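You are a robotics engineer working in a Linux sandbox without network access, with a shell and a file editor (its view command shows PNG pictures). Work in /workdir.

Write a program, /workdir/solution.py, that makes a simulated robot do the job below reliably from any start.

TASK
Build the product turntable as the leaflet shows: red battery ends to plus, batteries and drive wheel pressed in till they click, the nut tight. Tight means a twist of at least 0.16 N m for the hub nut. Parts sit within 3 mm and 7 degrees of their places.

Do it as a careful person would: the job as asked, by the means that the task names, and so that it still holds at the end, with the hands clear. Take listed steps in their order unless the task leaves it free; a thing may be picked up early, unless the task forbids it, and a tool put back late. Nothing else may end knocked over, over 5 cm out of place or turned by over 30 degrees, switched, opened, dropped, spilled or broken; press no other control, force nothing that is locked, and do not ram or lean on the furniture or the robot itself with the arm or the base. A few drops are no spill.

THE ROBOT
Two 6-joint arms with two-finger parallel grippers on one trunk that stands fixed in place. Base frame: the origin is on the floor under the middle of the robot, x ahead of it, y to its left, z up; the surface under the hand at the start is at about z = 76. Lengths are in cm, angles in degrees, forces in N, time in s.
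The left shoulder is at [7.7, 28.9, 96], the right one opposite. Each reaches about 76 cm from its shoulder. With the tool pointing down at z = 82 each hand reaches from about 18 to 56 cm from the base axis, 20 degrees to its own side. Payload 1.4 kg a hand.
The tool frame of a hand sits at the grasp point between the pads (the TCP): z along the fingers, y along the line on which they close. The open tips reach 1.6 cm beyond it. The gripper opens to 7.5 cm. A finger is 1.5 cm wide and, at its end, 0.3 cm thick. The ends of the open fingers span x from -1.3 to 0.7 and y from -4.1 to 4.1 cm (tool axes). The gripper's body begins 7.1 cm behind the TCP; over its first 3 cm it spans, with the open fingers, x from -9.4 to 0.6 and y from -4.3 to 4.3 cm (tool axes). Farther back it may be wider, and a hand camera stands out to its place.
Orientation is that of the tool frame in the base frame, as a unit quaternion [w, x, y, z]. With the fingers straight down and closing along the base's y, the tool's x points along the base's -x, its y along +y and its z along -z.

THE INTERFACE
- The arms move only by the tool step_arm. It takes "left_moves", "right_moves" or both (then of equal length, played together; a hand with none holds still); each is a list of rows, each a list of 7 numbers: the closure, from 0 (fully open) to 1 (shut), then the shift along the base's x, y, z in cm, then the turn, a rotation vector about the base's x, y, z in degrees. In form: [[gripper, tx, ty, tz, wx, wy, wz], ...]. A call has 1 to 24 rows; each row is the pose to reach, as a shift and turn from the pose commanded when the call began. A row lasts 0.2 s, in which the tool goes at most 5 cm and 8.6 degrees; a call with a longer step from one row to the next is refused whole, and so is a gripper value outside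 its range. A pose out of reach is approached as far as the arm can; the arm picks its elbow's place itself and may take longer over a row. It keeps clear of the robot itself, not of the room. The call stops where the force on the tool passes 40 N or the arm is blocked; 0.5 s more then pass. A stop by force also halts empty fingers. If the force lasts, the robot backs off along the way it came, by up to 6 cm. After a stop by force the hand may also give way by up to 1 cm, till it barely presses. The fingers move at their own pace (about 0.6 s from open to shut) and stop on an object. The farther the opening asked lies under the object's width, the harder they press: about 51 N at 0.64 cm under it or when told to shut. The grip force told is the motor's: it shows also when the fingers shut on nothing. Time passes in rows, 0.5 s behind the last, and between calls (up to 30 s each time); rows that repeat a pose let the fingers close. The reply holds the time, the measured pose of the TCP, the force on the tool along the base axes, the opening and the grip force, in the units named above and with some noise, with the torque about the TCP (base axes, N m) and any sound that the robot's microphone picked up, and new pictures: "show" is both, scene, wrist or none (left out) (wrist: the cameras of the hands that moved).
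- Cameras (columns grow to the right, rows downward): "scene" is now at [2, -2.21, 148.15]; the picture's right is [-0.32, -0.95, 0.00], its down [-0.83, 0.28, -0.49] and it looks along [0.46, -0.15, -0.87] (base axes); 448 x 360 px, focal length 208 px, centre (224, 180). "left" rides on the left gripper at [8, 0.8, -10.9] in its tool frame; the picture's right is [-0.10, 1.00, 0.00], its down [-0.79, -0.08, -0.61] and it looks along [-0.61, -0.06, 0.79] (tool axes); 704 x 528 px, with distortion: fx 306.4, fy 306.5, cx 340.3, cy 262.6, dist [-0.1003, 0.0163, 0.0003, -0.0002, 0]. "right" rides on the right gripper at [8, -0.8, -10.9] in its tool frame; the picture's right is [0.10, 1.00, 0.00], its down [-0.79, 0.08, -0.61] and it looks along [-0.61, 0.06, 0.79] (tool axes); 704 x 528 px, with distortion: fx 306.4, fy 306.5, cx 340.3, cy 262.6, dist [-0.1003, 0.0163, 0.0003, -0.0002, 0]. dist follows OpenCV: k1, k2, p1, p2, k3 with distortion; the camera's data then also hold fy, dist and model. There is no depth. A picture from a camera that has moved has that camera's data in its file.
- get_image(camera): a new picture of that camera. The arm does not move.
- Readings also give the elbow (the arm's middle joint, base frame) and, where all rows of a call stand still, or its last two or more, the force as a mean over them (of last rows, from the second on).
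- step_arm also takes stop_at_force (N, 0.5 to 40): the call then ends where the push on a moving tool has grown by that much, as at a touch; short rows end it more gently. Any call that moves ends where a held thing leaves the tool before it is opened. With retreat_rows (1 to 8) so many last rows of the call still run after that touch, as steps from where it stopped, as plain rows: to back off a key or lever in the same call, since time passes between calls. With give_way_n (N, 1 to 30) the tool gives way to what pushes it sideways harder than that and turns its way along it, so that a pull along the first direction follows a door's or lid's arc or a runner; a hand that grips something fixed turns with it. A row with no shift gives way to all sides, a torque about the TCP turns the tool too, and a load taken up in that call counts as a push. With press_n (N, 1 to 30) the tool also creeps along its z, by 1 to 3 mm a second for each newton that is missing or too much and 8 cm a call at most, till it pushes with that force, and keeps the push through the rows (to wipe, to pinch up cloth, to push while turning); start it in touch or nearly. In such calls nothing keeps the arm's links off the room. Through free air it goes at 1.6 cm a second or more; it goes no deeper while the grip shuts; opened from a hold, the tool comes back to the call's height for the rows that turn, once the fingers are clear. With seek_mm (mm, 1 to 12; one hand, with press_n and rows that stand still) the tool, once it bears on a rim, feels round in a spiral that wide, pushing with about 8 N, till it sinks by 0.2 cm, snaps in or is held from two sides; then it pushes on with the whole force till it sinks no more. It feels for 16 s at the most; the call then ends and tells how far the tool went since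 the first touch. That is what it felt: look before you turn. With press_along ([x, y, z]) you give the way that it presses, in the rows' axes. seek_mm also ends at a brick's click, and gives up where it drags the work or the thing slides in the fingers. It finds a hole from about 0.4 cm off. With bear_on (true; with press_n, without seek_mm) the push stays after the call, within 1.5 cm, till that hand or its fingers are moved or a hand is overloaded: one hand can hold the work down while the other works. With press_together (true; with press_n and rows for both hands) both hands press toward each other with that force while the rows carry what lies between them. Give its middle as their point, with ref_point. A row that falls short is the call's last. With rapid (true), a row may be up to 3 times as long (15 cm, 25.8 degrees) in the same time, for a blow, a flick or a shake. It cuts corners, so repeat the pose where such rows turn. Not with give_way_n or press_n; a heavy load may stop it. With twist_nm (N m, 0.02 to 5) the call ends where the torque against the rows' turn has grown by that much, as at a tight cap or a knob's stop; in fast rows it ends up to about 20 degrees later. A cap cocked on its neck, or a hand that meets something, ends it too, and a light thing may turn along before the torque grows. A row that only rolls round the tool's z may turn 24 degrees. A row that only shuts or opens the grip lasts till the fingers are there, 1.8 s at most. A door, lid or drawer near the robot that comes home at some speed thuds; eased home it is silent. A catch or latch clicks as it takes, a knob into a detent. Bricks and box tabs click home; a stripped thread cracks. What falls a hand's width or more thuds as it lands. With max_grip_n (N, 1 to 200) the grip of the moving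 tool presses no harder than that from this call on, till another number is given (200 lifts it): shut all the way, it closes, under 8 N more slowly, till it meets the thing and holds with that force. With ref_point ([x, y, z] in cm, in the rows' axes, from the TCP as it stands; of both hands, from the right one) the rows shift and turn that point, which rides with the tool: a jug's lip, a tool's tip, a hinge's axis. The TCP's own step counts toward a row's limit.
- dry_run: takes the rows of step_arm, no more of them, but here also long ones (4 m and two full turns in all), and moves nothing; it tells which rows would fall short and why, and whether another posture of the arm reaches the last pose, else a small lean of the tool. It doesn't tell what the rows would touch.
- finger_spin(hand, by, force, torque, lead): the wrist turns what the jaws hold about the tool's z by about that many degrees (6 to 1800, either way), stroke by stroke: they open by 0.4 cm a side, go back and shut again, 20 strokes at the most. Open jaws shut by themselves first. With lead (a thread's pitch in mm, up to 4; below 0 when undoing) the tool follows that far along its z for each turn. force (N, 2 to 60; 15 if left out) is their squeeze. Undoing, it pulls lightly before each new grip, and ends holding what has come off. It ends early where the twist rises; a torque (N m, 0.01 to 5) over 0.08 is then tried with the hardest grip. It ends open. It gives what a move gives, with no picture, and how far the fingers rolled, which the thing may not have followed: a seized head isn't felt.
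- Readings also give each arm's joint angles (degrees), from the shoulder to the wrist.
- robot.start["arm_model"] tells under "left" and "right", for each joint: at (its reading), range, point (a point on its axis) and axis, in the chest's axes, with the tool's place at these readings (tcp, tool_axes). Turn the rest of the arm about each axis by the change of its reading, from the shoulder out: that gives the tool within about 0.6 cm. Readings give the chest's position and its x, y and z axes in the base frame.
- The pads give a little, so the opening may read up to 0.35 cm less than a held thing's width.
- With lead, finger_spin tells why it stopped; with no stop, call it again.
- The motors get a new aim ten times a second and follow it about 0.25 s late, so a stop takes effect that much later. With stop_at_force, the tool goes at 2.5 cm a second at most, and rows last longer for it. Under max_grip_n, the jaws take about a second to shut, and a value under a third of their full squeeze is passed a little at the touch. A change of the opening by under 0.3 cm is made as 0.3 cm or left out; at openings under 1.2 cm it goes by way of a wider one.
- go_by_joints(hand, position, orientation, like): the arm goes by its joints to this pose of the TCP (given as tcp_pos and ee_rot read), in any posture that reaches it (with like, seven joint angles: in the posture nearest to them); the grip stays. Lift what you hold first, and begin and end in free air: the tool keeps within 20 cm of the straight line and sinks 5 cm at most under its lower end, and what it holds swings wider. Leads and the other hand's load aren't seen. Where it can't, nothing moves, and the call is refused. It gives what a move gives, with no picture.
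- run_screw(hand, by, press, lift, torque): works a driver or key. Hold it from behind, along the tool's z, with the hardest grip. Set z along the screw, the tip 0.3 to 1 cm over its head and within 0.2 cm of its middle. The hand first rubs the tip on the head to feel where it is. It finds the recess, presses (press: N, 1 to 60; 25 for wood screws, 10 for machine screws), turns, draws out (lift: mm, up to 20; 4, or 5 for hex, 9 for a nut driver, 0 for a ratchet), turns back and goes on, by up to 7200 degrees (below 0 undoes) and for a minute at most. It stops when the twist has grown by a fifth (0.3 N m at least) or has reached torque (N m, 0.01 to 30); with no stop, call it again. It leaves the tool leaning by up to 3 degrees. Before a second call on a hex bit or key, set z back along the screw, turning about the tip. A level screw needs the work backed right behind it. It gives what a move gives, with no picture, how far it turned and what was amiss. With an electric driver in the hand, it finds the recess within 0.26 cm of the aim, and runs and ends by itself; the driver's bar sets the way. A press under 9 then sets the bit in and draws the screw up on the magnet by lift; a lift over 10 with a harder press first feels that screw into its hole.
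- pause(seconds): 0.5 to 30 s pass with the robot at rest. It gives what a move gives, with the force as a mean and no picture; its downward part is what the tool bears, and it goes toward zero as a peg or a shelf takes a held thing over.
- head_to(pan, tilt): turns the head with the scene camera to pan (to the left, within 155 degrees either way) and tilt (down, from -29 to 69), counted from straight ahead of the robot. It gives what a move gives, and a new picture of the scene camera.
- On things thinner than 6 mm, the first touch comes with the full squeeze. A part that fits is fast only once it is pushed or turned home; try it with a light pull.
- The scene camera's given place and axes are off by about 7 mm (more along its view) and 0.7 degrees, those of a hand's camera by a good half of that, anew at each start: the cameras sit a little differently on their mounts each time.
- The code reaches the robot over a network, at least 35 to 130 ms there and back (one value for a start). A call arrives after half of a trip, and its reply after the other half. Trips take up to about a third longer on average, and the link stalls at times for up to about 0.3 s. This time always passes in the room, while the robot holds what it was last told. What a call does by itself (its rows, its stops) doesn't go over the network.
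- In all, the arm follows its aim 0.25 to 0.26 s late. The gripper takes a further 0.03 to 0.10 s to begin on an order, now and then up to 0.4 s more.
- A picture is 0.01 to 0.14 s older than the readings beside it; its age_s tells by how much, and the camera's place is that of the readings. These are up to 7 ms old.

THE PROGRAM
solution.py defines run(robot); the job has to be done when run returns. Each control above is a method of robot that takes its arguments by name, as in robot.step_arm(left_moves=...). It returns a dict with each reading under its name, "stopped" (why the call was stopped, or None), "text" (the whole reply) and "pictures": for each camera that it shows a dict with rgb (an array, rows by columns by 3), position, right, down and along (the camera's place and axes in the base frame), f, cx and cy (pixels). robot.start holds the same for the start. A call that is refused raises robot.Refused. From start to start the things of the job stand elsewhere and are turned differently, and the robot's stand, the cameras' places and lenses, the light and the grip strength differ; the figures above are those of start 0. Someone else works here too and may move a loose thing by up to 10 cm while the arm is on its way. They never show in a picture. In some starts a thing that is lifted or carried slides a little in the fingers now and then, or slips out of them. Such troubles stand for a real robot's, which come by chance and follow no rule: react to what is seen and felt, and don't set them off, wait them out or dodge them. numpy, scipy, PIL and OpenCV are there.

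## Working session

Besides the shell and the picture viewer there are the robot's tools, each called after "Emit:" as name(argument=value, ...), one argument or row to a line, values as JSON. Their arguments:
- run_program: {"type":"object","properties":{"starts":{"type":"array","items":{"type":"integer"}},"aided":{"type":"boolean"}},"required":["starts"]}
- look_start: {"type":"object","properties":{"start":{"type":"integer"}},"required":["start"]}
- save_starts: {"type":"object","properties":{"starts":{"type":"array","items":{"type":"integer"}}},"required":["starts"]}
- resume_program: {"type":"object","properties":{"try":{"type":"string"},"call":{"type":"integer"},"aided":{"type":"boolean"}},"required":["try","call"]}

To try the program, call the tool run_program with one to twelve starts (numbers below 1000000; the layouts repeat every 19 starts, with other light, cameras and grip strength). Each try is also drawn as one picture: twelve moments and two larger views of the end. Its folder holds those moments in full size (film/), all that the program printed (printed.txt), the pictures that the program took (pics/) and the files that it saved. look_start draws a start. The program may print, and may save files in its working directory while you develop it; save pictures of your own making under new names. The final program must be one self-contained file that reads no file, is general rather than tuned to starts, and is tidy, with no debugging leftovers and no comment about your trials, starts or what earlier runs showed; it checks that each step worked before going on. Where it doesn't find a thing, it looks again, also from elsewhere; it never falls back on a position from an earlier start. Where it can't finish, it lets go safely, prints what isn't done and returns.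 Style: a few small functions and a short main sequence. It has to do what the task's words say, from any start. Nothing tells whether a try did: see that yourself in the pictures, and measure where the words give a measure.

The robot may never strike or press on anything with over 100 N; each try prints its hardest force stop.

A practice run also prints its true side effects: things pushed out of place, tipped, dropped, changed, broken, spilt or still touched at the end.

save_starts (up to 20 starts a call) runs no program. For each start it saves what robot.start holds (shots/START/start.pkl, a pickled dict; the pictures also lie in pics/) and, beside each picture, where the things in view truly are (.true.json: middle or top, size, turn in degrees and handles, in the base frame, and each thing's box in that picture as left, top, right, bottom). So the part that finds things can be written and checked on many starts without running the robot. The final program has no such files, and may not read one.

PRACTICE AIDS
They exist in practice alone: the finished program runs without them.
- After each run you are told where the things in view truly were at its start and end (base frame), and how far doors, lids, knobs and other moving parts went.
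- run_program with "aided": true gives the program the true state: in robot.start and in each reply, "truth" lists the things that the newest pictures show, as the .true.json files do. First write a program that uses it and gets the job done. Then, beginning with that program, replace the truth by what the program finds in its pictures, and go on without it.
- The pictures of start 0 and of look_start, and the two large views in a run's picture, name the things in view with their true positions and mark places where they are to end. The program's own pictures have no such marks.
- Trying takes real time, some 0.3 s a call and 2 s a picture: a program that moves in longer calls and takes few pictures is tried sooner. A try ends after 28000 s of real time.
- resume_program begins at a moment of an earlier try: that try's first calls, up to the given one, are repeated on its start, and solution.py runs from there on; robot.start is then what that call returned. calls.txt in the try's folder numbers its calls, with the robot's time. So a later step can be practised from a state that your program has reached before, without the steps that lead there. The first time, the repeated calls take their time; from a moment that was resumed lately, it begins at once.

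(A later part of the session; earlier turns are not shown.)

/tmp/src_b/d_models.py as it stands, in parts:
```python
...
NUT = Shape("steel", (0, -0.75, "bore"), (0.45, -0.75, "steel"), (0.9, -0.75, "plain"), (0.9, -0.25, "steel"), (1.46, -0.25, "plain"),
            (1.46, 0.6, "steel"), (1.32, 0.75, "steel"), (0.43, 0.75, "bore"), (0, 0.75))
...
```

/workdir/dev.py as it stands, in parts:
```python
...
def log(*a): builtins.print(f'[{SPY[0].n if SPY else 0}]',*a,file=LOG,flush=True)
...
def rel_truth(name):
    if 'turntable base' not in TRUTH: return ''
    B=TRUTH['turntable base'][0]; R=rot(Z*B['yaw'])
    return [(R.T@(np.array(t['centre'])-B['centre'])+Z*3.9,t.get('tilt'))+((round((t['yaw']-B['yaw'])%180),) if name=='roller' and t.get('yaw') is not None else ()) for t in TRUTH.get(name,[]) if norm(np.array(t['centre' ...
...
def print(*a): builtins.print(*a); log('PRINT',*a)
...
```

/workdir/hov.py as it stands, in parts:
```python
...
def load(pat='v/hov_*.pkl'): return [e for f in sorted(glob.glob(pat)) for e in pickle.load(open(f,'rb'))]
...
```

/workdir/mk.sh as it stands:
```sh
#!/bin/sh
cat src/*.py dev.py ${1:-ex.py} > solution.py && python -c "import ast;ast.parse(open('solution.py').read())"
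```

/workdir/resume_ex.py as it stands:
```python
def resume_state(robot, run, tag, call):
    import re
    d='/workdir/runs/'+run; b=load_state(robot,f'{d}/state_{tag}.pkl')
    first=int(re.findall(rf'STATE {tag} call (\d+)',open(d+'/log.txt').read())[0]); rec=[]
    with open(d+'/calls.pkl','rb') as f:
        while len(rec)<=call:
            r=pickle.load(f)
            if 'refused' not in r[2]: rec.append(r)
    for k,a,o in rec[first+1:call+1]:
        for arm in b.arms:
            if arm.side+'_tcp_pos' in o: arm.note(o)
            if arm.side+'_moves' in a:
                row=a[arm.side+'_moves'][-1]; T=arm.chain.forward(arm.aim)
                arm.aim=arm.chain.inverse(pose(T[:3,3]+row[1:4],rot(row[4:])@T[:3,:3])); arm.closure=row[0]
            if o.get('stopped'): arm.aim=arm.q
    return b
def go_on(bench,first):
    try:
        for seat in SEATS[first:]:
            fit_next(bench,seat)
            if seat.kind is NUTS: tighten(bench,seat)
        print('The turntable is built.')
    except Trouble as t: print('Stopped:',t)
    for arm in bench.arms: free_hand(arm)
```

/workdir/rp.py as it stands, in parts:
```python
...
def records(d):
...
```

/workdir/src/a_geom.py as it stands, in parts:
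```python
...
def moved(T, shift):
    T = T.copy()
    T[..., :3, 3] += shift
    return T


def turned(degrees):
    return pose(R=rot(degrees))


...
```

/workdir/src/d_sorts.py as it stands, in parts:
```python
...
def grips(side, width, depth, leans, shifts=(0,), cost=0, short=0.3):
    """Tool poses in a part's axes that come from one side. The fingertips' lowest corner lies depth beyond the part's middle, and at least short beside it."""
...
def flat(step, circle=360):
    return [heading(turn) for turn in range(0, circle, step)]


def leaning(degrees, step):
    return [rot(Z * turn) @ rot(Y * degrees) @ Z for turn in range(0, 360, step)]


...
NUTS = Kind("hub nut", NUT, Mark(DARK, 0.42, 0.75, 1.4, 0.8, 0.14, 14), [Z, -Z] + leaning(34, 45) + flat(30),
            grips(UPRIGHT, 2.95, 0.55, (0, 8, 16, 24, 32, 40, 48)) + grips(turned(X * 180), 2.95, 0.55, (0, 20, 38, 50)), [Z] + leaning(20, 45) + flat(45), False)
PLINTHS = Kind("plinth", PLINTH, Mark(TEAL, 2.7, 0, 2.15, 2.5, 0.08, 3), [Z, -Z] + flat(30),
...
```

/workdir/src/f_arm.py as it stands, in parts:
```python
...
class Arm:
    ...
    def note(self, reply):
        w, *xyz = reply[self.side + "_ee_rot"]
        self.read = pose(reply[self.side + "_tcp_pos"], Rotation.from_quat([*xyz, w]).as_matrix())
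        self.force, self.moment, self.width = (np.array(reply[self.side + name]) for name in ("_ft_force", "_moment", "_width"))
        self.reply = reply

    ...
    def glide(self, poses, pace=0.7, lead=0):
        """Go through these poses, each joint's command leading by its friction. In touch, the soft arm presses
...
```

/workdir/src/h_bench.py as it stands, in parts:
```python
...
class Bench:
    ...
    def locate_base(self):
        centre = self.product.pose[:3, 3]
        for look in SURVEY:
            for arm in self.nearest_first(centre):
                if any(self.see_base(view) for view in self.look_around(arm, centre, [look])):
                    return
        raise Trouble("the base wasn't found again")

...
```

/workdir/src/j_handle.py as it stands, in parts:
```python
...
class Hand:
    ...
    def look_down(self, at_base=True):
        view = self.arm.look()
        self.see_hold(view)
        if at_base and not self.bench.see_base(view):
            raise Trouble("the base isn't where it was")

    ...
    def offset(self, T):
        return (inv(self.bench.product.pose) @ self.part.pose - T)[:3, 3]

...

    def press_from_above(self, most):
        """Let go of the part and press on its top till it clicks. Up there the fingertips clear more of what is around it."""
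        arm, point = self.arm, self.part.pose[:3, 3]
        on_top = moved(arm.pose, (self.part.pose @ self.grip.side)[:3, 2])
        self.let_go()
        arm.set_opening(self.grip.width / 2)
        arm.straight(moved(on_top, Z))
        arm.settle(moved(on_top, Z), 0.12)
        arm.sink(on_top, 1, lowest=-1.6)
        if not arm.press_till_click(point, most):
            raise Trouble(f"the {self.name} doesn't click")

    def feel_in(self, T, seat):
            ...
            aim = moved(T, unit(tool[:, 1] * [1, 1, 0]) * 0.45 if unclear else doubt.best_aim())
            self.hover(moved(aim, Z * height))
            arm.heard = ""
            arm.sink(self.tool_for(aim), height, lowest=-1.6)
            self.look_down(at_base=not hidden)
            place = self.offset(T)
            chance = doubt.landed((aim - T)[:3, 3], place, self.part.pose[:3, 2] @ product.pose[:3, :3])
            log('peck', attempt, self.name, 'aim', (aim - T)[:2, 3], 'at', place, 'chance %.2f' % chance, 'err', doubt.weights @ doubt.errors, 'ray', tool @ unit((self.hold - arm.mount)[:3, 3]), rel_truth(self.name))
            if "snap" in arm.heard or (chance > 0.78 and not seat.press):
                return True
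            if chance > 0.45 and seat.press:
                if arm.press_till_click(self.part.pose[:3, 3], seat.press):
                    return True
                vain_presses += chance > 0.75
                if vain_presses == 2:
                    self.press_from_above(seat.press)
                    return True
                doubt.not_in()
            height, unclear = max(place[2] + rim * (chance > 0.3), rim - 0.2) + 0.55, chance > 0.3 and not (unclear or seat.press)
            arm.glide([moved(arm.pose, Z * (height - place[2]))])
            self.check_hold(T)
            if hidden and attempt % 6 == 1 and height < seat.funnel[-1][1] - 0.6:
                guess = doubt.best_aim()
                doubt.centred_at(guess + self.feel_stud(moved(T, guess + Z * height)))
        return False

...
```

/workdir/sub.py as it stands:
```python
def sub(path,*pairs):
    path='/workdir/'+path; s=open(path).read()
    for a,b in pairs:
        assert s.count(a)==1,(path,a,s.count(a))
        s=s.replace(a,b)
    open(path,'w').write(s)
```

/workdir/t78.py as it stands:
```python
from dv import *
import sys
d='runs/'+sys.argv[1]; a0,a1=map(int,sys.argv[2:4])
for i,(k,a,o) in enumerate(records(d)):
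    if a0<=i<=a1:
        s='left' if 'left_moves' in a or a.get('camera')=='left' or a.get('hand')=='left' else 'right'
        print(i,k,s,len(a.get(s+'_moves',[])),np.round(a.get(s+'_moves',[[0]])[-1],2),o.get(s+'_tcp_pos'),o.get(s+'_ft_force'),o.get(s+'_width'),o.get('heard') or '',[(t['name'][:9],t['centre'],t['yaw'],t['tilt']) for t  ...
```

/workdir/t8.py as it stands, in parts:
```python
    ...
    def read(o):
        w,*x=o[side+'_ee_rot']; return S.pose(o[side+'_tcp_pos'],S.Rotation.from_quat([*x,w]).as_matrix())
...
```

```bash
cd /workdir && cat > t81.py <<'E'
# actual rise of the arm at the lift after each nut peck
from dv import *
import re
for d in sorted(glob.glob('runs/04[68]_*')+glob.glob('runs/05[23]_*')+glob.glob('runs/039_*')):
    L=open(d+'/log.txt').read(); P=re.findall(r'\[(\d+)\] peck \d+ hub nut aim .*? at \[(.*?)\] chance (\S+) .*?(\(array.*)?\n',L)
    P=[p for p in P if float(p[2])<=.78]
    if not P: continue
    rec=records(d)
    for n,at,ch,t in P:
        n=int(n); s=rec[n][1]['camera']; z=lambda i: rec[i][2].get(s+'_tcp_pos',[0,0,np.nan])[2]
        tz=lambda i:[t['centre'][2] for t in rec[i][2].get('truth') or [] if t['name']=='hub nut']
        print(d[5:],n,ch,at,'rise %.2f %.2f'%(z(n+1)-z(n-1),z(n+2)-z(n-1)),tz(n),tz(n+1),tz(n+2))
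E
python3 t81.py
```

```text
039_start114 398 0.45 -0.01  0.03  0.43 rise 0.64 0.97 [85.5] [85.9] [86.4]
039_start114 409 0.09 0.22 0.18 0.43 rise 0.54 -0.14 [85.5] [85.9] [85.1]
039_start115 367 0.20 -0.02  0.15  0.53 rise 0.38 0.59 [85.5] [85.7] [86.0]
039_start115 374 0.07  0.03 -0.08  0.52 rise 0.50 0.36 [85.5] [85.8] [85.7]
039_start120 478 0.48  0.04 -0.08  0.25 rise 0.61 0.77 [84.8] [85.2] [85.3]
039_start120 489 0.00 -0.38 -0.51  0.89 rise 0.71 0.45 [85.4] [85.9] [85.8]
039_start121 403 0.60  0.04 -0.03  0.09 rise 1.25 1.42 [84.8] [85.8] [86.1]
039_start121 411 0.00 -0.46 -0.24  0.73 rise 0.75 0.70 [85.4] [86.0] [86.0]
039_start122 477 0.70  0.12 -0.09 -0.25 rise 0.33 0.28 [84.8] [84.8] [84.8]
039_start123 392 0.32 -0.15 -0.05  0.46 rise 0.72 1.00 [84.8] [85.3] [85.7]
039_start123 400 0.00 -0.17  0.4   1.08 rise 0.38 0.19 [85.4] [85.6] [85.5]
039_start124 699 0.66 -0.04 -0.01  0.1  rise 0.62 1.26 [84.8] [85.4] [86.0]
039_start124 706 0.00 0.3  0.23 0.75 rise 0.19 0.14 [85.5] [85.6] [85.5]
046_start125 469 0.01  0.08 -0.05  0.82 rise 0.47 0.48 [85.4] [85.7] [85.8]
046_start125 477 0.00 -0.33 -0.13  0.84 rise 0.32 0.42 [85.5] [85.6] [85.8]
046_start126 408 0.51 -0.05  0.01  0.2  rise 0.80 1.01 [84.8] [85.5] [85.7]
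046_start126 416 0.00 -0.22  0.25  0.83 rise 0.29 0.42 [85.4] [85.6] [85.8]
046_start127 371 0.43 -0.02  0.09  0.3  rise 0.66 1.20 [84.8] [85.2] [85.9]
046_start127 379 0.00 0.19 0.27 0.96 rise 0.66 0.28 [85.5] [86.0] [85.6]
046_start128 344 0.00  0.02 -0.08  0.82 rise 0.46 0.52 [85.5] [85.8] [85.9]
046_start128 352 0.00 -0.28 -0.35  0.8  rise 0.38 0.45 [85.4] [85.7] [85.8]
046_start129 397 0.62 -0.06  0.    0.03 rise 0.73 1.12 [84.8] [85.3] [85.8]
046_start129 407 0.00 0.25 0.17 0.69 rise 0.38 0.14 [85.4] [85.7] [85.4]
046_start130 433 0.01 -0.06  0.01  1.01 rise 0.68 0.23 [85.4] [86.0] [85.6]
046_start130 442 0.00 -0.31  0.13  1.   rise 0.39 0.47 [85.4] [85.7] [85.9]
046_start131 407 0.42 0.19 0.05 0.11 rise 1.22 0.75 [85.5] [86.5] [86.0]
046_start131 419 0.02  0.34 -0.31  0.1  rise 1.18 0.68 [85.5] [86.5] [86.0]
046_start131 429 0.00  0.02 -0.23  0.1  rise 0.82 0.96 [85.5] [86.1] [86.3]
046_start131 437 0.00 -0.2  -0.13  0.09 rise 1.32 1.11 [85.5] [86.6] [86.5]
046_start134 384 0.38 0.15 0.08 0.3  rise 1.04 0.85 [84.8] [85.7] [85.6]
046_start134 393 0.00  0.21 -0.33  0.93 rise 0.32 0.41 [85.4] [85.6] [85.7]
046_start137 493 0.23 0.03 0.15 0.49 rise 0.23 3.26 [85.6] [85.8] [88.7]
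046_start138 491 0.23 0.21 0.06 0.32 rise 0.41 0.63 [85.5] [85.7] [86.0]
046_start138 502 0.08 -0.06 -0.1   0.3  rise 0.51 0.47 [85.4] [85.9] [85.8]
048_start153 366 0.21 -0.12  0.02  0.58 rise 0.21 0.37 [85.5] [85.5] [85.7]
048_start154 350 0.48 -0.03  0.13  0.2  rise 0.87 1.00 [85.5] [86.1] [86.3]
048_start154 363 0.03 0.4  0.08 0.19 rise 0.54 0.95 [85.4] [85.8] [86.3]
048_start155 507 0.08 0.11 0.11 0.7  rise 0.39 0.41 [85.5] [85.8] [85.8]
048_start155 516 0.01  0.14 -0.05  0.69 rise 0.17 0.24 [85.5] [85.5] [85.7]
048_start157 497 0.29  0.18 -0.    0.4  rise 0.48 0.46 [85.5] [85.9] [85.9]
048_start157 504 0.07 -0.12 -0.07  0.39 rise 0.45 0.66 [85.5] [85.8] [86.0]
048_start157 516 0.07 -0.05 -0.02  0.38 rise 0.59 0.62 [85.5] [85.9] [86.0]
048_start158 401 0.01  0.09 -0.04  0.98 rise 0.65 0.52 [85.4] [85.9] [85.9]
048_start159 379 0.50  0.11 -0.04  0.15 rise 0.85 1.17 [85.5] [86.1] [86.5]
048_start159 390 0.03 -0.42  0.04  0.14 rise 0.72 0.73 [85.5] [85.9] [86.0]
048_start161 409 0.25 -0.26 -0.06  0.52 rise 0.24 0.29 [84.8] [85.4] [85.5]
048_start161 416 0.00 0.14 0.09 1.15 rise 0.26 0.54 [85.4] [85.5] [85.9]
048_start162 813 0.47 -0.08  0.09  0.25 rise 0.70 1.58 [84.8] [85.4] [86.3]
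048_start162 823 0.00 0.34 0.07 0.85 rise 0.54 0.13 [85.4] [85.9] [85.5]
048_start163 434 0.65 -0.02  0.02  0.08 rise 1.11 1.01 [84.8] [85.7] [85.6]
048_start163 445 0.00 -0.32 -0.41  0.71 rise 0.61 0.43 [85.4] [85.9] [85.8]
052_start164 391 0.55  0.11 -0.11 -0.11 rise 1.02 1.14 [85.5] [86.4] [86.5]
052_start164 401 0.04  0.27 -0.58 -0.1  rise 0.82 1.00 [85.5] [86.2] [86.4]
052_start164 411 0.00 -0.2  -0.35 -0.14 rise 0.86 1.13 [85.5] [86.2] [86.5]
052_start164 421 0.00 -0.24 -0.17 -0.14 rise 0.88 1.08 [85.5] [86.2] [86.4]
052_start164 431 0.00 -0.25 -0.21 -0.14 rise 1.07 1.12 [85.5] [86.4] [86.5]
052_start165 405 0.43 -0.05  0.06  0.31 rise 1.39 1.40 [84.8] [86.1] [86.2]
052_start165 412 0.00 0.33 0.18 0.95 rise 0.54 0.19 [85.4] [85.9] [85.4]
052_start166 378 0.02  0.05 -0.1   0.66 rise 0.47 0.52 [85.4] [85.8] [85.9]
052_start167 402 0.47  0.08 -0.06  0.27 rise 1.31 0.86 [84.8] [85.9] [85.5]
052_start167 415 0.00 -0.18 -0.3   0.91 rise 0.85 0.33 [85.4] [86.1] [85.7]
052_start168 421 0.72  0.04 -0.08  0.01 rise 0.71 1.02 [84.8] [85.3] [85.7]
052_start168 430 0.00 0.2  0.26 0.66 rise 0.29 0.30 [85.5] [85.6] [85.6]
052_start170 376 0.45  0.06 -0.03  0.56 rise 0.61 1.09 [84.8] [85.2] [85.8]
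052_start170 384 0.00 0.46 0.18 1.22 rise 0.47 -0.03 [85.5] [85.8] [85.3]
052_start172 390 0.49 -0.06  0.08  0.22 rise 0.80 0.85 [84.8] [85.5] [85.6]
052_start172 401 0.00 0.19 0.51 0.85 rise 0.63 0.25 [85.4] [86.0] [85.7]
052_start174 504 0.58 -0.02 -0.    0.11 rise 0.31 1.04 [84.8] [85.0] [85.7]
052_start174 513 0.00 0.41 0.31 0.76 rise 0.27 0.31 [85.4] [85.6] [85.7]
052_start181 596 0.01 -0.18 -0.31  0.95 rise 0.02 0.49 [85.5] [85.5] [86.0]
052_start200 491 0.61  0.02 -0.03  0.1  rise 0.15 0.16 [84.8] [84.8] [84.8]
052_start200 511 0.00  0.06 -0.39  0.75 rise 0.20 0.33 [85.5] [85.6] [85.7]
053_start171 403 0.50 -0.06  0.08  0.24 rise 0.71 1.05 [84.8] [85.4] [85.8]
053_start171 413 0.00 0.4  0.13 0.88 rise 0.28 0.23 [85.4] [85.6] [85.5]
053_start176 409 0.43  0.1  -0.05  0.31 rise 0.34 0.57 [84.8] [85.0] [85.2]
053_start176 423 0.00 -0.19 -0.41  0.94 rise 0.20 0.24 [85.4] [85.6] [85.7]
053_start176 431 0.00  0.08 -0.11  0.87 rise 0.29 0.49 [85.3] [85.7] [85.8]
053_start177 406 0.47 -0.06  0.09  0.23 rise 0.29 0.23 [84.8] [84.8] [84.9]
053_start178 374 0.53  0.11 -0.08  0.08 rise 0.89 1.06 [85.4] [86.1] [86.3]
053_start178 386 0.03 -0.31 -0.29  0.1  rise 0.82 0.81 [85.4] [86.0] [86.1]
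053_start178 395 0.01 -0.16  0.02  0.09 rise 0.75 0.76 [85.4] [86.0] [86.0]
053_start179 458 0.57  0.03 -0.04  0.32 rise 0.77 0.64 [85.5] [86.0] [85.9]
053_start179 475 0.04  0.13 -0.56  0.31 rise 0.46 0.61 [85.4] [85.7] [86.0]
053_start180 405 0.41  0.01 -0.05  0.31 rise 1.05 1.20 [85.4] [86.3] [86.6]
053_start180 414 0.02 -0.05  0.35  0.3  rise 0.43 0.57 [85.4] [85.7] [85.9]
053_start182 456 0.03 -0.17 -0.09  0.71 rise 0.22 0.47 [85.5] [85.5] [85.9]
053_start182 465 0.01 -0.02 -0.07  0.7  rise 0.27 0.58 [85.5] [85.6] [86.0]
053_start194 479 0.26 0.21 0.11 0.31 rise 0.96 0.46 [85.4] [86.3] [85.8]
053_start207 436 0.53 0.04 0.03 0.17 rise 1.03 0.80 [84.8] [85.7] [85.5]
053_start207 446 0.00  0.35 -0.32  0.82 rise 0.48 0.35 [85.4] [85.8] [85.7]
053_start219 591 0.43 -0.09  0.09  0.33 rise 0.20 1.12 [84.8] [84.9] [85.9]
053_start219 604 0.00 0.31 0.04 0.97 rise 0.03 0.31 [85.4] [85.4] [85.7]
```

```bash
cd /workdir && python3 - <<'E'
from sub import sub
sub('src/j_handle.py',
('''    def press_from_above(self, most):''','''    def thread_holds(self, T):
        """Pull the nut up from about the pose T. If its thread has caught, the hand comes down again."""
        start, low = self.arm.pose, self.offset(T)[2]
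        for rise in (1.2, 1.8):
            self.arm.glide([moved(start, Z * rise)])
            self.look_down()
            log('pull', rise, self.offset(T)[2] - low, rel_truth(self.name))
            if self.offset(T)[2] > low + 0.55:
                return False
        self.arm.glide([start])
        return True

    def press_from_above(self, most):'''),
('''            if "snap" in arm.heard or (chance > 0.78 and not seat.press):
''','''            if "snap" in arm.heard or (chance > 0.78 and not seat.press) or (self.shape is NUT and self.thread_holds(T)):
'''),
('''            arm.glide([moved(arm.pose, Z * (height - place[2]))])
''','''            arm.glide([moved(arm.pose, Z * (height - self.offset(T)[2]))])
'''))
sub('src/d_sorts.py',
('''(0, 8, 16, 24, 32, 40, 48)) + grips(turned(X * 180), 2.95, 0.55, (0, 20, 38, 50)), [Z] + leaning(20, 45) + flat(45), False)''',
'''(0, 8, 16, 24, 32, 40, 48)) + grips(turned(X * 180), 2.95, 0.55, (0, 20, 30, 38, 45, 50), short=0),
            [Z] + leaning(20, 45) + flat(45), False)'''))
E
grep -n "STATE" runs/053_start177/log.txt runs/053_start188/log.txt | tail -24; sed -n 370,376p runs/053_start177/calls.txt | cut -c1-150
cp resume_ex.py ex.py; cat >> ex.py <<'E'
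def _run(robot):
    w=float(robot.start['time_s']); 
    import glob
    for run,tag,call in CASES:
        rec=[]
        with open(f'/workdir/runs/{run}/calls.pkl','rb') as f:
            while len(rec)<=call:
                r=pickle.load(f)
                if 'refused' not in r[2]: rec.append(r)
        o=next(o for k,a,o in rec[::-1] if 'left_tcp_pos' in o)
        if norm(np.array(o['left_tcp_pos'])-robot.start['left_tcp_pos'])+norm(np.array(o['right_tcp_pos'])-robot.start['right_tcp_pos'])<0.5: break
    else: raise Exception('no case')
    log('case',run,tag,call)
    b=resume_state(robot,run,tag,call)
    for a in b.arms: a.note(robot.start)
    b.locate_base()
    go_on(b,int(tag))
CASES=[('053_start177','8',373),('053_start177','8',445),('053_start177','8',652),('053_start188','8',427),('053_start188','8',498)]
E
python3 t78.py 053_start177 370 376 | cut -c1-150;  python3 t78.py 053_start177 440 447 'hub nut' | cut -c1-200; python3 t78.py 053_start177 640 656 'hub nut' | cut -c1-200; python3 t78.py 053_start188 424 429 | cut -c1-200;  python3 t78.py 053_start188 494 500 | cut -c1-200
```

```text
runs/053_start177/log.txt:13:[28] STATE 0 call 28 cpu 77 wall 469
runs/053_start177/log.txt:43:[62] STATE 1 call 62 cpu 83 wall 561
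runs/053_start177/log.txt:73:[97] STATE 2 call 97 cpu 140 wall 835
runs/053_start177/log.txt:103:[132] STATE 3 call 132 cpu 148 wall 906
runs/053_start177/log.txt:139:[173] STATE 4 call 173 cpu 152 wall 980
runs/053_start177/log.txt:188:[231] STATE 5 call 231 cpu 179 wall 1156
runs/053_start177/log.txt:218:[263] STATE 6 call 263 cpu 183 wall 1216
runs/053_start177/log.txt:248:[299] STATE 7 call 299 cpu 186 wall 1265
runs/053_start177/log.txt:312:[374] STATE 8 call 374 cpu 197 wall 1380
runs/053_start188/log.txt:13:[27] STATE 0 call 27 cpu 77 wall 455
runs/053_start188/log.txt:42:[59] STATE 1 call 59 cpu 111 wall 688
runs/053_start188/log.txt:86:[127] STATE 2 call 127 cpu 122 wall 818
runs/053_start188/log.txt:126:[170] STATE 3 call 170 cpu 140 wall 942
runs/053_start188/log.txt:175:[227] STATE 4 call 227 cpu 146 wall 1044
runs/053_start188/log.txt:209:[262] STATE 5 call 262 cpu 151 wall 1108
runs/053_start188/log.txt:239:[296] STATE 6 call 296 cpu 155 wall 1167
runs/053_start188/log.txt:287:[355] STATE 7 call 355 cpu 178 wall 1308
runs/053_start188/log.txt:324:[400] STATE 8 call 400 cpu 184 wall 1385
runs/053_start188/log.txt:344:[429] STATE nut call 429 cpu 191 wall 1443
runs/053_start188/log.txt:370:[466] STATE 8 call 466 cpu 195 wall 1501
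370 614.7 s get_image
371 616.6 s step_arm
372 617.8 s step_arm
373 619.9 s step_arm
374 620.0 s get_image
375 625.9 s step_arm
376 626.7 s step_arm
370 get_image right 0 [0] None None None  []
371 step_arm right 3 [ 1.    0.07  0.26  1.75  0.63 -0.52 -0.23] [45.62, -1.47, 83.67] [0.9, 0.5, 0.5] 4.33  []
372 step_arm right 2 [ 0.33  0.    0.    0.    0.   -0.   -0.  ] [45.61, -1.47, 83.66] [0.9, 0.2, 0.0] 5.02  []
373 step_arm right 8 [ 0.33  0.1   0.21  3.81  0.78 -0.63 -0.  ] [45.55, -1.47, 86.14] [0.1, 0.1, -0.8] 5.02  []
374 get_image right 0 [0] None None None  []
375 step_arm right 24 [   0.33  -18.21  -43.58   10.67    2.07   -3.01 -139.45] [27.49, -44.92, 97.93] [3.8, -0.7, 1.9] 5.02  []
376 step_arm right 1 [ 0.33 -1.83 -0.46 -0.02 -0.   -0.14 -6.95] [25.73, -45.32, 98.04] [4.1, -2.9, 3.0] 5.02  []
440 step_arm left 12 [  1.    -6.88 -17.15   6.62   2.6    0.72 -20.86] [57.27, 20.44, 90.51] [-8.0, 0.7, -2.0] 0.0 thud [('hub nut', [50.1, 26.5, 76.7], -64.0, 180)]
441 step_arm left 1 [1. 0. 0. 0. 0. 0. 0.] [57.28, 20.46, 90.54] [-3.7, 0.2, -1.4] 0.0  [('hub nut', [50.1, 26.5, 76.7], -64.0, 180)]
442 step_arm left 2 [0.53 0.   0.   0.   0.   0.   0.  ] [57.3, 20.47, 90.55] [0.9, -0.7, 0.9] 3.5  [('hub nut', [50.1, 26.5, 76.7], -64.0, 180)]
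443 step_arm left 7 [ 0.53 -0.82 -0.    3.97 -0.15 -1.05  0.04] [56.54, 20.58, 94.0] [-8.7, 1.9, -2.7] 3.5  [('hub nut', [50.1, 26.5, 76.7], -64.0, 180)]
444 go_by_joints left 0 [0] [56.4, 20.65, 93.72] [-9.9, 1.3, -3.7] 3.5  [('hub nut', [50.1, 26.5, 76.7], -64.0, 180)]
445 step_arm left 6 [  0.    -8.5  -12.62  -1.46   1.26   5.15 -22.93] [48.05, 8.3, 91.72] [4.1, -2.1, 1.1] 7.49  [('hub nut', [50.1, 26.5, 76.7], -64.0, 180)]
446 get_image left 0 [0] None None None  [('hub nut', [50.1, 26.5, 76.7], -64.0, 180)]
447 step_arm left 7 [  0.     7.91  12.83  -5.44   2.29  -0.47 -35.4 ] [55.91, 20.8, 87.43] [8.7, -1.8, 1.9] 7.49  [('hub nut', [50.1, 26.5, 76.7], -64.0, 180)]
640 step_arm left 2 [ 1.  0.  0.  0. -0. -0.  0.] [53.79, 26.88, 77.88] [-4.8, 0.2, 4.1] 2.77  [('hub nut', [54.0, 25.8, 76.8], -77.0, 180)]
641 step_arm left 10 [ 1.    0.61  0.63  6.1  -0.43 -1.82  0.72] [53.6, 26.92, 81.36] [2.3, 1.4, -3.0] 2.77  [('hub nut', [53.8, 25.8, 80.0], -77.0, 180)]
642 get_image left 0 [0] None None None  [('hub nut', [53.8, 25.8, 80.0], -77.0, 180)]
643 step_arm left 24 [   1.    -10.34  -32.11    9.07   14.02 -100.52 -110.68] [43.57, -4.9, 90.52] [6.3, -3.3, -0.8] 2.77  [('hub nut', [43.9, -5.1, 88.4], 178.0, 104)]
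644 step_arm left 10 [  1.    -4.88  -7.93 -10.98  -3.26 -25.56 -27.2 ] [38.86, -13.01, 81.06] [-0.8, 0.5, 1.7] 2.77  [('hub nut', [39.5, -13.1, 78.9], 107.0, 94)]
645 step_arm left 1 [ 1.    0.25 -0.2  -0.04 -0.89  0.27 -0.07] [38.91, -13.02, 80.6] [-0.7, 1.1, 0.4] 2.77  [('hub nut', [39.4, -13.1, 78.5], 110.0, 94)]
646 step_arm left 1 [ 1.   -0.07 -0.03 -0.37 -0.07 -0.03 -0.05] [38.94, -13.11, 80.52] [0.1, -0.1, 0.7] 2.77  [('hub nut', [39.5, -13.2, 78.4], 108.0, 94)]
647 step_arm left 2 [ 1.    0.01  0.12 -0.72  0.18  0.17  0.09] [39.11, -13.44, 80.42] [-4.2, 3.6, 3.2] 2.77  [('hub nut', [39.8, -13.6, 78.3], 98.0, 93)]
648 step_arm left 1 [ 1.    0.13  0.17 -0.62  0.39 -0.23  0.35] [39.31, -13.45, 80.38] [-2.4, 3.9, 4.2] 2.77  [('hub nut', [39.8, -13.7, 78.3], 96.0, 92)]
649 step_arm left 2 [ 1.   -0.23 -0.   -0.67  0.31  0.09  0.07] [39.32, -13.87, 80.36] [0.2, 0.6, 4.9] 2.77  [('hub nut', [40.1, -14.0, 78.3], 72.0, 91)]
650 step_arm left 4 [ 1.    0.48 -0.87  2.11 -2.36 -1.66 -0.8 ] [39.38, -13.9, 80.48] [-1.7, 0.6, 0.5] 2.77  [('hub nut', [40.1, -14.0, 78.3], 69.0, 91)]
651 step_arm left 2 [ 0.53  0.    0.    0.    0.   -0.    0.  ] [39.41, -13.92, 80.51] [0.2, -0.7, 0.6] 3.57  [('hub nut', [39.8, -14.0, 78.3], -2.0, 90)]
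652 step_arm left 6 [ 0.53  0.01  2.64  2.26 -0.26 -0.23 -0.24] [39.34, -11.49, 81.84] [4.2, -4.9, -2.9] 3.57  [('hub nut', [39.6, -14.0, 78.2], -3.0, 90)]
653 step_arm left 24 [ 0.53 -1.32 48.31 12.58 33.54 27.58 69.78] [38.43, 36.9, 94.93] [4.8, 0.2, 0.9] 3.57  [('hub nut', [39.6, -14.0, 78.2], -3.0, 90)]
654 step_arm left 5 [  0.53 -11.39   7.59   2.76   4.22  12.73  19.46] [27.07, 44.64, 97.75] [3.2, 1.3, 0.1] 3.57  [('hub nut', [39.6, -14.0, 78.2], -3.0, 90)]
655 go_by_joints right 0 [0] [25.55, -45.47, 98.09] [0.5, -0.8, -0.2] 7.49  [('hub nut', [39.6, -14.0, 78.2], -3.0, 90)]
656 step_arm right 17 [  0.    14.36  30.84 -13.75  -3.03 -11.82 -23.93] [40.09, -14.59, 85.05] [2.7, 0.8, 1.8] 7.49  [('hub nut', [39.6, -14.0, 78.2], -3.0, 90)]
424 step_arm right 2 [ 0.53  0.    0.    0.    0.   -0.    0.  ] [50.37, -6.98, 89.55] [1.7, 0.6, 1.9] 3.49  []
425 step_arm right 7 [ 0.53 -0.35  0.33  3.44  0.69 -1.7   0.04] [50.05, -6.78, 92.18] [7.2, 5.7, 1.8] 3.49  []
426 go_by_joints right 0 [0] [49.99, -6.84, 92.1] [-4.9, -2.8, -1.8] 3.49  []
427 step_arm right 15 [   0.     -2.97   -0.9    -0.27   17.96   -2.26 -112.7 ] [46.94, -7.7, 91.36] [7.2, 4.6, 1.8] 7.51  []
428 get_image right 0 [0] None None None  []
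429 get_image right 0 [0] None None None  []
494 get_image right 0 [0] None None None  []
495 step_arm right 1 [ 0.45  0.25  0.25  0.38 -0.36 -1.14  0.38] [52.02, -12.98, 88.82] [0.3, 0.4, -0.2] 4.19  []
496 step_arm right 2 [ 0.41  0.    0.    0.    0.   -0.    0.  ] [52.03, -13.02, 88.81] [-1.8, -0.2, 0.3] 4.48  []
497 step_arm right 7 [ 0.41 -0.02 -2.05  3.18  0.46 -1.3   0.24] [51.83, -15.02, 90.72] [-1.6, 1.1, -1.0] 4.48  []
498 step_arm right 20 [  0.    -5.29   7.53  -1.14 -36.09 -48.64 105.47] [46.81, -7.6, 91.09] [-3.3, -2.6, -2.2] 7.49  []
499 get_image right 0 [0] None None None  []
500 step_arm right 6 [  0.     5.59  -1.31  -0.34   0.35 -11.31 -36.85] [52.16, -8.74, 90.8] [-9.5, -4.1, -2.9] 7.49  []
```

```bash
cd /workdir && ./mk.sh && python3 -c "import ast;ast.parse(open('solution.py').read())"
```

```text
(no output)
```

Emit:
resume_program(
  try="053_start177",
  call=373,
  aided=true,
)

```text
start 177: the program ran to its end; ended at 1098 s after 305 calls; force stops 0; side effects: none; picture: runs/054_start177/film.png
truly, at the start (base frame, cm): turntable base middle [45.4, -1.7, 80.7], turned -85.0 degrees; roller middle [60.3, 12.0, 77.8], turned -47.0 degrees; roller middle [45.7, 11.0, 78.5], turned 68.0 degrees; roller middle [49.3, 13.1, 78.6], turned -113.0 degrees; motor middle [59.1, 18.4, 78.4], turned -172.0 degrees; platter middle [43.4, -26.8, 78.2], turned 97.0 degrees; plinth middle [60.5, -13.7, 78.9], turned 132.0 degrees; battery middle [34.6, -7.3, 77.5], turned 88.0 degrees; battery middle [47.3, -12.9, 77.5], turned -3.0 degrees; drive wheel middle [43.9, 21.4, 77.3], turned -85.0 degrees; hub nut middle [58.2, 24.8, 77.5], turned -24.0 degrees; ribbed parts board middle [45.1, 13.3, 77.2], turned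 -85.0 degrees; birch work board middle [47.5, -3.8, 76.4], turned -85.0 degrees
truly, at the end (base frame, cm): turntable base middle [45.2, -1.7, 80.7], turned -86.0 degrees; motor middle [45.7, -7.7, 79.2], turned 157.0 degrees; platter middle [45.2, -1.7, 81.7], turned -130.0 degrees; plinth middle [45.2, -1.8, 83.8], turned 5.0 degrees; hub nut middle [45.2, -1.7, 84.1], turned -42.0 degrees; demonstration ear block middle [61.5, 48.4, 78.1], turned -90.0 degrees; mobile phone middle [60.3, -65.5, 108.4], turned -112.0 degrees; table tripod middle [65.1, -57.8, 94.2], turned -90.0 degrees; ribbed parts board middle [45.1, 13.4, 77.2], turned -85.0 degrees; pocket camera middle [65.0, -60.1, 109.4], turned -112.0 degrees; camera swivel arm middle [65.6, -58.5, 114.3], turned to -0.0 degrees (shut -90.0, open 90.0); camera head middle [65.3, -59.6, 114.6], turned to -0.0 degrees (shut -45.0, open 45.0)
truly, parts that move: right mouse button slides from 0 (shut) to 1 (open) mm: -0 at the start, -0 to -0 on the way, -0 at the end; mouse wheel turns from 0 (shut) to 360 (open) degrees: -0 at the start, -0 to -0 on the way, -0 at the end; ear plug case lid turns from 0 (shut) to 170 (open) degrees: 26 at the start, 26 to 26 on the way, 26 at the end; left mouse button slides from 0 (shut) to 1 (open) mm: -0 at the start, -0 to -0 on the way, -0 at the end; camera swivel arm turns from -90 (shut) to 90 (open) degrees: -0 at the start, -0 to -0 on the way, -0 at the end; camera head turns from -45 (shut) to 45 (open) degrees: -0 at the start, -0 to -0 on the way, -0 at the end
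The hub nut twists back with 0.25 N m more than it did running free, after 6.0 turns.
The turntable is built.
```

Emit:
resume_program(
  try="053_start188",
  call=427,
  aided=true,
)

```text
start 188: the program ran to its end; ended at 1447 s after 466 calls; force stops 0; side effects: none; picture: runs/055_start188/film.png
truly, at the start (base frame, cm): turntable base middle [50.5, -6.8, 80.7], turned -90.0 degrees; roller middle [39.7, 15.7, 77.8], turned -14.0 degrees; roller middle [56.2, 10.5, 78.6], turned 158.0 degrees; roller middle [47.0, 15.5, 77.8], turned -43.0 degrees; motor middle [44.0, 16.3, 78.4], turned -90.0 degrees; platter middle [45.7, -27.2, 78.2], turned 179.0 degrees; plinth middle [66.0, -12.4, 78.9], turned -47.0 degrees; battery middle [36.9, 6.5, 77.2], turned -173.0 degrees; battery middle [57.7, 19.8, 77.3], turned -73.0 degrees; drive wheel middle [48.2, 17.5, 77.3], turned 2.0 degrees; hub nut middle [38.3, 0.1, 77.5], turned 112.0 degrees; birch work board middle [52.5, -9.0, 76.4], turned -90.0 degrees; ribbed parts board middle [51.5, 8.2, 77.2], turned -90.0 degrees
truly, at the end (base frame, cm): turntable base middle [49.7, -6.9, 80.7], turned -90.0 degrees; motor middle [49.6, -12.9, 79.2], turned -27.0 degrees; platter middle [49.7, -6.9, 81.7], turned -10.0 degrees; plinth middle [66.0, -12.4, 78.9], turned -47.0 degrees; hub nut middle [49.7, -6.9, 84.8], turned -77.0 degrees
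truly, parts that move: right mouse button slides from 0 (shut) to 1 (open) mm: -0 at the start, -0 to -0 on the way, -0 at the end
Trying again: the right arm doesn't get to its aim.
Trying again: the right arm doesn't get to its aim.
Trying again: the right arm doesn't get to its aim.
Trying again: the right arm doesn't get to its aim.
Trying again: the fingers don't get round the hub nut.
Trying again: the right arm doesn't get to its aim.
Trying again: the right arm doesn't get to its aim.
Trying again: the right arm doesn't get to its aim.
Trying again: the right arm doesn't get to its aim.
Trying again: the right arm doesn't get to its aim.
Trying again: the right arm doesn't get to its aim.
Stopped: the hub nut could not be tightened
```

```bash
cd /workdir; for d in $(ls -d runs/* | tail -2); do echo == $d; grep -v -E 'settled|sink|\] tw |\] base |\] hold|\] miss|turns|inspect|readings' $d/log.txt | cut -c1-190 | head -70; done
```

```text
== runs/054_start177
[0] case 053_start177 8 373
[3] STATE 8 call 3 cpu 1 wall 491
[8] fused [57.52 25.89 77.47] [-0.01 -0.01  1.  ] 0.67 [([58.2, 24.8, 77.5], -24.0, 0)]
[8] plan hub nut to 0 left grip 7 take 0.4 end 0.3 total 0.7 direct 0.7 [45.26 -1.08 84.85] [ 0.   -0.01  1.  ]
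[10] see_part 0.71 [-0.01  0.17 -0.04] 0.4
[13] see_part 0.72 [-0.19 -0.17  0.01] 0.8
[15] at part [-0.02  0.05 -0.02  0.02 -0.16 -0.04] [0.4 0.7 1.4]
[16] width 2.85 2.95
[33] peck 0 hub nut aim [-0.01 -0.02] at [ 0.04 -0.02  0.2 ] chance 0.53 err [ 0.06 -0.04  0.12] ray [-0.35  0.25 -0.9 ] [(array([0., 0., 8.]), 0)]
[35] pull 1.2 0.7512369359323401 [(array([0. , 0. , 8.8]), 0)]
[47] peck 1 hub nut aim [-0.2  -0.41] at [-0.18 -0.48  0.83] chance 0.00 err [-0.04  0.03 -0.15] ray [-0.35  0.25 -0.9 ] [(array([-0.24, -0.48,  8.6 ]), 0)]
[49] pull 1.2 1.1791680860448395 [(array([-0.23, -0.38,  9.8 ]), 0)]
[59] peck 2 hub nut aim [ 0.03 -0.  ] at [ 0.05 -0.01  0.19] chance 0.97 err [-0.04  0.02 -0.15] ray [-0.35  0.25 -0.9 ] [(array([0., 0., 8.]), 0)]
[63] confirm 0.76 [-0.04  0.01  0.07] [-0.05 -0.97 -0.  ] [(array([0., 0., 8.]), 0)]
[63] STATE nut call 63 cpu 12 wall 581
[63] stroke right 19 8
[262] confirm 0.79 [-0.01 -0.    0.08] [ 1.01 -1.23 -0.  ] [(array([0. , 0. , 7.3]), 0)]
[262] STATE 9 call 262 cpu 17 wall 940
[267] fused [ 60.6  -13.05  78.96] [-0.    0.01  1.  ] 0.96 [([60.5, -13.7, 78.9], 132.0, 0)]
[267] plan plinth to 0 right grip 11 take 1.1 end 1.0 total 2.1 direct 2.1 [44.85 -1.02 83.82] [-0.   -0.01  1.  ]
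[270] see_part 1.0 [-0.07  0.1  -0.18] 1.2
[273] see_part 1.0 [-0.04  0.31  0.05] 0.4
[276] at part [ 0.11 -0.06 -0.02  0.07  0.05  0.04] [ 1.3  0.9 -0.3]
[277] width 5.28 5.4
[300] peck 0 plinth aim [-0.   -0.01] at [ 0.18  0.15 -0.01] chance 0.97 err [-0.06 -0.06  0.02] ray [-0.05 -0.07 -1.  ] [(array([ 0.1 , -0.01,  7.1 ]), 2)]
[304] confirm 1.0 [ 0.03 -0.02 -0.09] [-0.7  -0.69  0.  ] [(array([ 0.1 , -0.01,  7.  ]), 0)]
[304] PRINT The turntable is built.
== runs/055_start188
[0] case 053_start188 8 427
[2] STATE 8 call 2 cpu 1 wall 521
[6] fused [51.72 -6.54 85.07] [0.5  0.38 0.77] 0.78 [([50.9, -6.5, 85.0], 111.0, 39)]
[6] plan hub nut to 70 left grip 0 take 4.8 end 2.1 total 15.0 direct 23.4 [ 43.21 -18.48  77.81] [0.34 0.   0.94]
[10] see_part 0.74 [-0.1  -0.25  0.01] 0.5
[12] see_part 0.72 [ 0.11  0.1  -0.02] 0.4
[14] at part [ 0.07  0.06 -0.05 -0.11  0.27 -0.12] [-6.9  2.9 -0.2]
[15] width 2.77 2.95
[32] fused [ 42.89 -18.62  77.56] [-0.01 -0.01  1.  ] 0.72 [([42.3, -18.6, 77.5], 79.0, 0)]
[32] plan hub nut to 0 right grip 7 take 0.4 end 0.4 total 0.8 direct 0.8 [51.27 -6.92 84.91] [ 0.01 -0.01  1.  ]
[35] see_part 0.67 [ 0.08 -0.07 -0.16] 0.3
[40] see_part 0.65 [-0.01  0.04  0.09] 0.0
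[55] at part [-0.02  0.42  0.17 -1.2   0.14 -0.13] [ 2.2  0.  -1.2]
[56] width 2.79 2.95
[67] PRINT Trying again: the right arm doesn't get to its aim.
[83] fused [ 43.08 -18.73  77.67] [-0.   -0.01  1.  ] 0.73 [([42.5, -18.6, 77.5], 83.0, 0)]
[83] plan hub nut to 0 right grip 8 take 0.9 end 0.3 total 1.2 direct 1.2 [51.17 -6.78 84.79] [ 0.01 -0.01  1.  ]
[86] see_part 0.83 [ 0.07  0.1  -0.31] 0.8
[93] see_part 0.74 [-0.04  0.09 -0.04] 0.0
[108] at part [-0.19  0.32  0.07 -1.43  0.02 -0.06] [-2.  -2.   3.9]
[109] width 2.84 2.95
[120] PRINT Trying again: the right arm doesn't get to its aim.
[137] fused [ 43.   -18.71  77.59] [-0.02 -0.02  1.  ] 0.74 [([42.3, -18.6, 77.5], 88.0, 0)]
[137] plan hub nut to 0 right grip 4 take -0.2 end 0.3 total 0.0 direct 0.0 [51.17 -6.84 84.76] [ 0.01 -0.    1.  ]
[139] see_part 0.84 [ 0.01 -0.11 -0.03] 0.4
[144] see_part 0.75 [-0.02  0.17  0.03] 0.0
[157] at part [ 0.27 -0.12  0.29 -0.56 -0.42 -0.17] [ 2.6 -0.9 -0.9]
[158] width 2.9 2.95
[177] PRINT Trying again: the right arm doesn't get to its aim.
[194] fused [ 43.01 -18.74  77.65] [-0.01 -0.02  1.  ] 0.74 [([42.4, -18.6, 77.5], 89.0, 0)]
[194] plan hub nut to 0 right grip 6 take -0.4 end 0.2 total -0.2 direct -0.2 [50.88 -6.96 84.78] [ 0.01 -0.    1.  ]
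[196] see_part 0.7 [ 0.02 -0.08 -0.12] 0.3
[200] see_part 0.6 [-0.03  0.06  0.07] 0.0
[208] at part [ 0.13 -0.06  0.3  -1.2  -0.55 -0.11] [-5.4 -1.4  0.1]
[209] width 2.83 2.95
[227] peck 0 hub nut aim [-0.01 -0.02] at [0.05 0.04 0.2 ] chance 0.49 err [0.05 0.09 0.15] ray [-0.31 -0.46 -0.83] [(array([0., 0., 8.]), 0)]
[229] pull 1.2 1.0871516511090107 [(array([-0.1,  0.2,  9.1]), 0)]
[236] PRINT Trying again: the right arm doesn't get to its aim.
[253] fused [ 43.24 -18.57  77.61] [-0.   -0.01  1.  ] 0.73 [([42.6, -18.5, 77.5], 85.0, 0)]
[253] plan hub nut to 0 right grip 4 take 0.7 end 1.6 total 2.3 direct 2.3 [50.31 -6.98 84.76] [ 0. -0.  1.]
[256] see_part 0.77 [-0.01  0.06 -0.01] 0.0
[261] see_part 0.76 [-0.04 -0.05  0.04] 0.1
[276] at part [-0.09  0.47  0.44 -2.01 -0.8   0.38] [-2.5 -0.5  1.6]
[276] PRINT Trying again: the fingers don't get round the hub nut.
[286] fused [ 43.27 -18.55  77.58] [ 0.   -0.03  1.  ] 0.73 [([42.7, -18.4, 77.5], 85.0, 0)]
[286] plan hub nut to 0 right grip 3 take 1.4 end 1.8 total 3.2 direct 3.2 [50.3  -6.9  84.78] [ 0.   -0.01  1.  ]
[288] see_part 0.79 [ 0.09 -0.06 -0.09] 0.2
[293] see_part 0.74 [0.07 0.2  0.04] 0.4
[306] at part [-0.05 -0.26  0.21 -0.76 -0.82 -0.14] [-0.2 -0.3 -0.3]
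[307] width 2.9 2.95
[327] PRINT Trying again: the right arm doesn't get to its aim.
[344] fused [ 44.49 -18.37  77.47] [ 0.01 -0.02  1.  ] 0.69 [([43.9, -18.2, 77.5], 85.0, 0)]
[344] plan hub nut to 0 right grip 8 take 1.0 end -0.0 total 1.0 direct 1.0 [50.29 -7.01 84.72] [ 0.01 -0.    1.  ]
[346] see_part 0.83 [-0.03 -0.   -0.52] 0.0
[350] PRINT Trying again: the right arm doesn't get to its aim.
[360] fused [ 44.47 -18.28  77.64] [-0.02 -0.03  1.  ] 0.72 [([43.9, -18.2, 77.5], 85.0, 0)]
[360] plan hub nut to 0 right grip 10 take 0.6 end 0.8 total 1.4 direct 1.4 [50.27 -6.96 84.7 ] [ 0.01 -0.    1.  ]
[362] see_part 0.97 [-0.12  0.1  -0.55] 0.0
[368] see_part 0.87 [-0.04  0.16 -0.  ] 0.0
[383] at part [-0.12  0.12 -0.33 -1.14  0.61  0.35] [-3.4 -0.8  4.8]
[384] width 2.75 2.95
[416] peck 0 hub nut aim [-0.    0.01] at [-0.01 -0.01 -0.42] chance 0.89 err [-0.01  0.01  0.4 ] ray [ 0.04 -0.04 -1.  ] [(array([0., 0., 8.]), 0)]
[420] confirm 0.85 [ 0.05 -0.15  0.05] [ 0.09 -0.68 -0.  ] [(array([0., 0., 8.]), 0)]
[420] STATE nut call 420 cpu 72 wall 1095
[420] stroke right 16 16
[428] PRINT Trying again: the right arm doesn't get to its aim.
[432] confirm 0.82 [ 0.01 -0.03  0.15] [ 1.57  0.75 -0.  ] [(array([0., 0., 8.]), 0)]
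[432] stroke right 16 16
[439] PRINT Trying again: the right arm doesn't get to its aim.
[443] confirm 0.86 [ 0.02 -0.03  0.16] [ 1.44  0.92 -0.  ] [(array([0., 0., 8.]), 0)]
```

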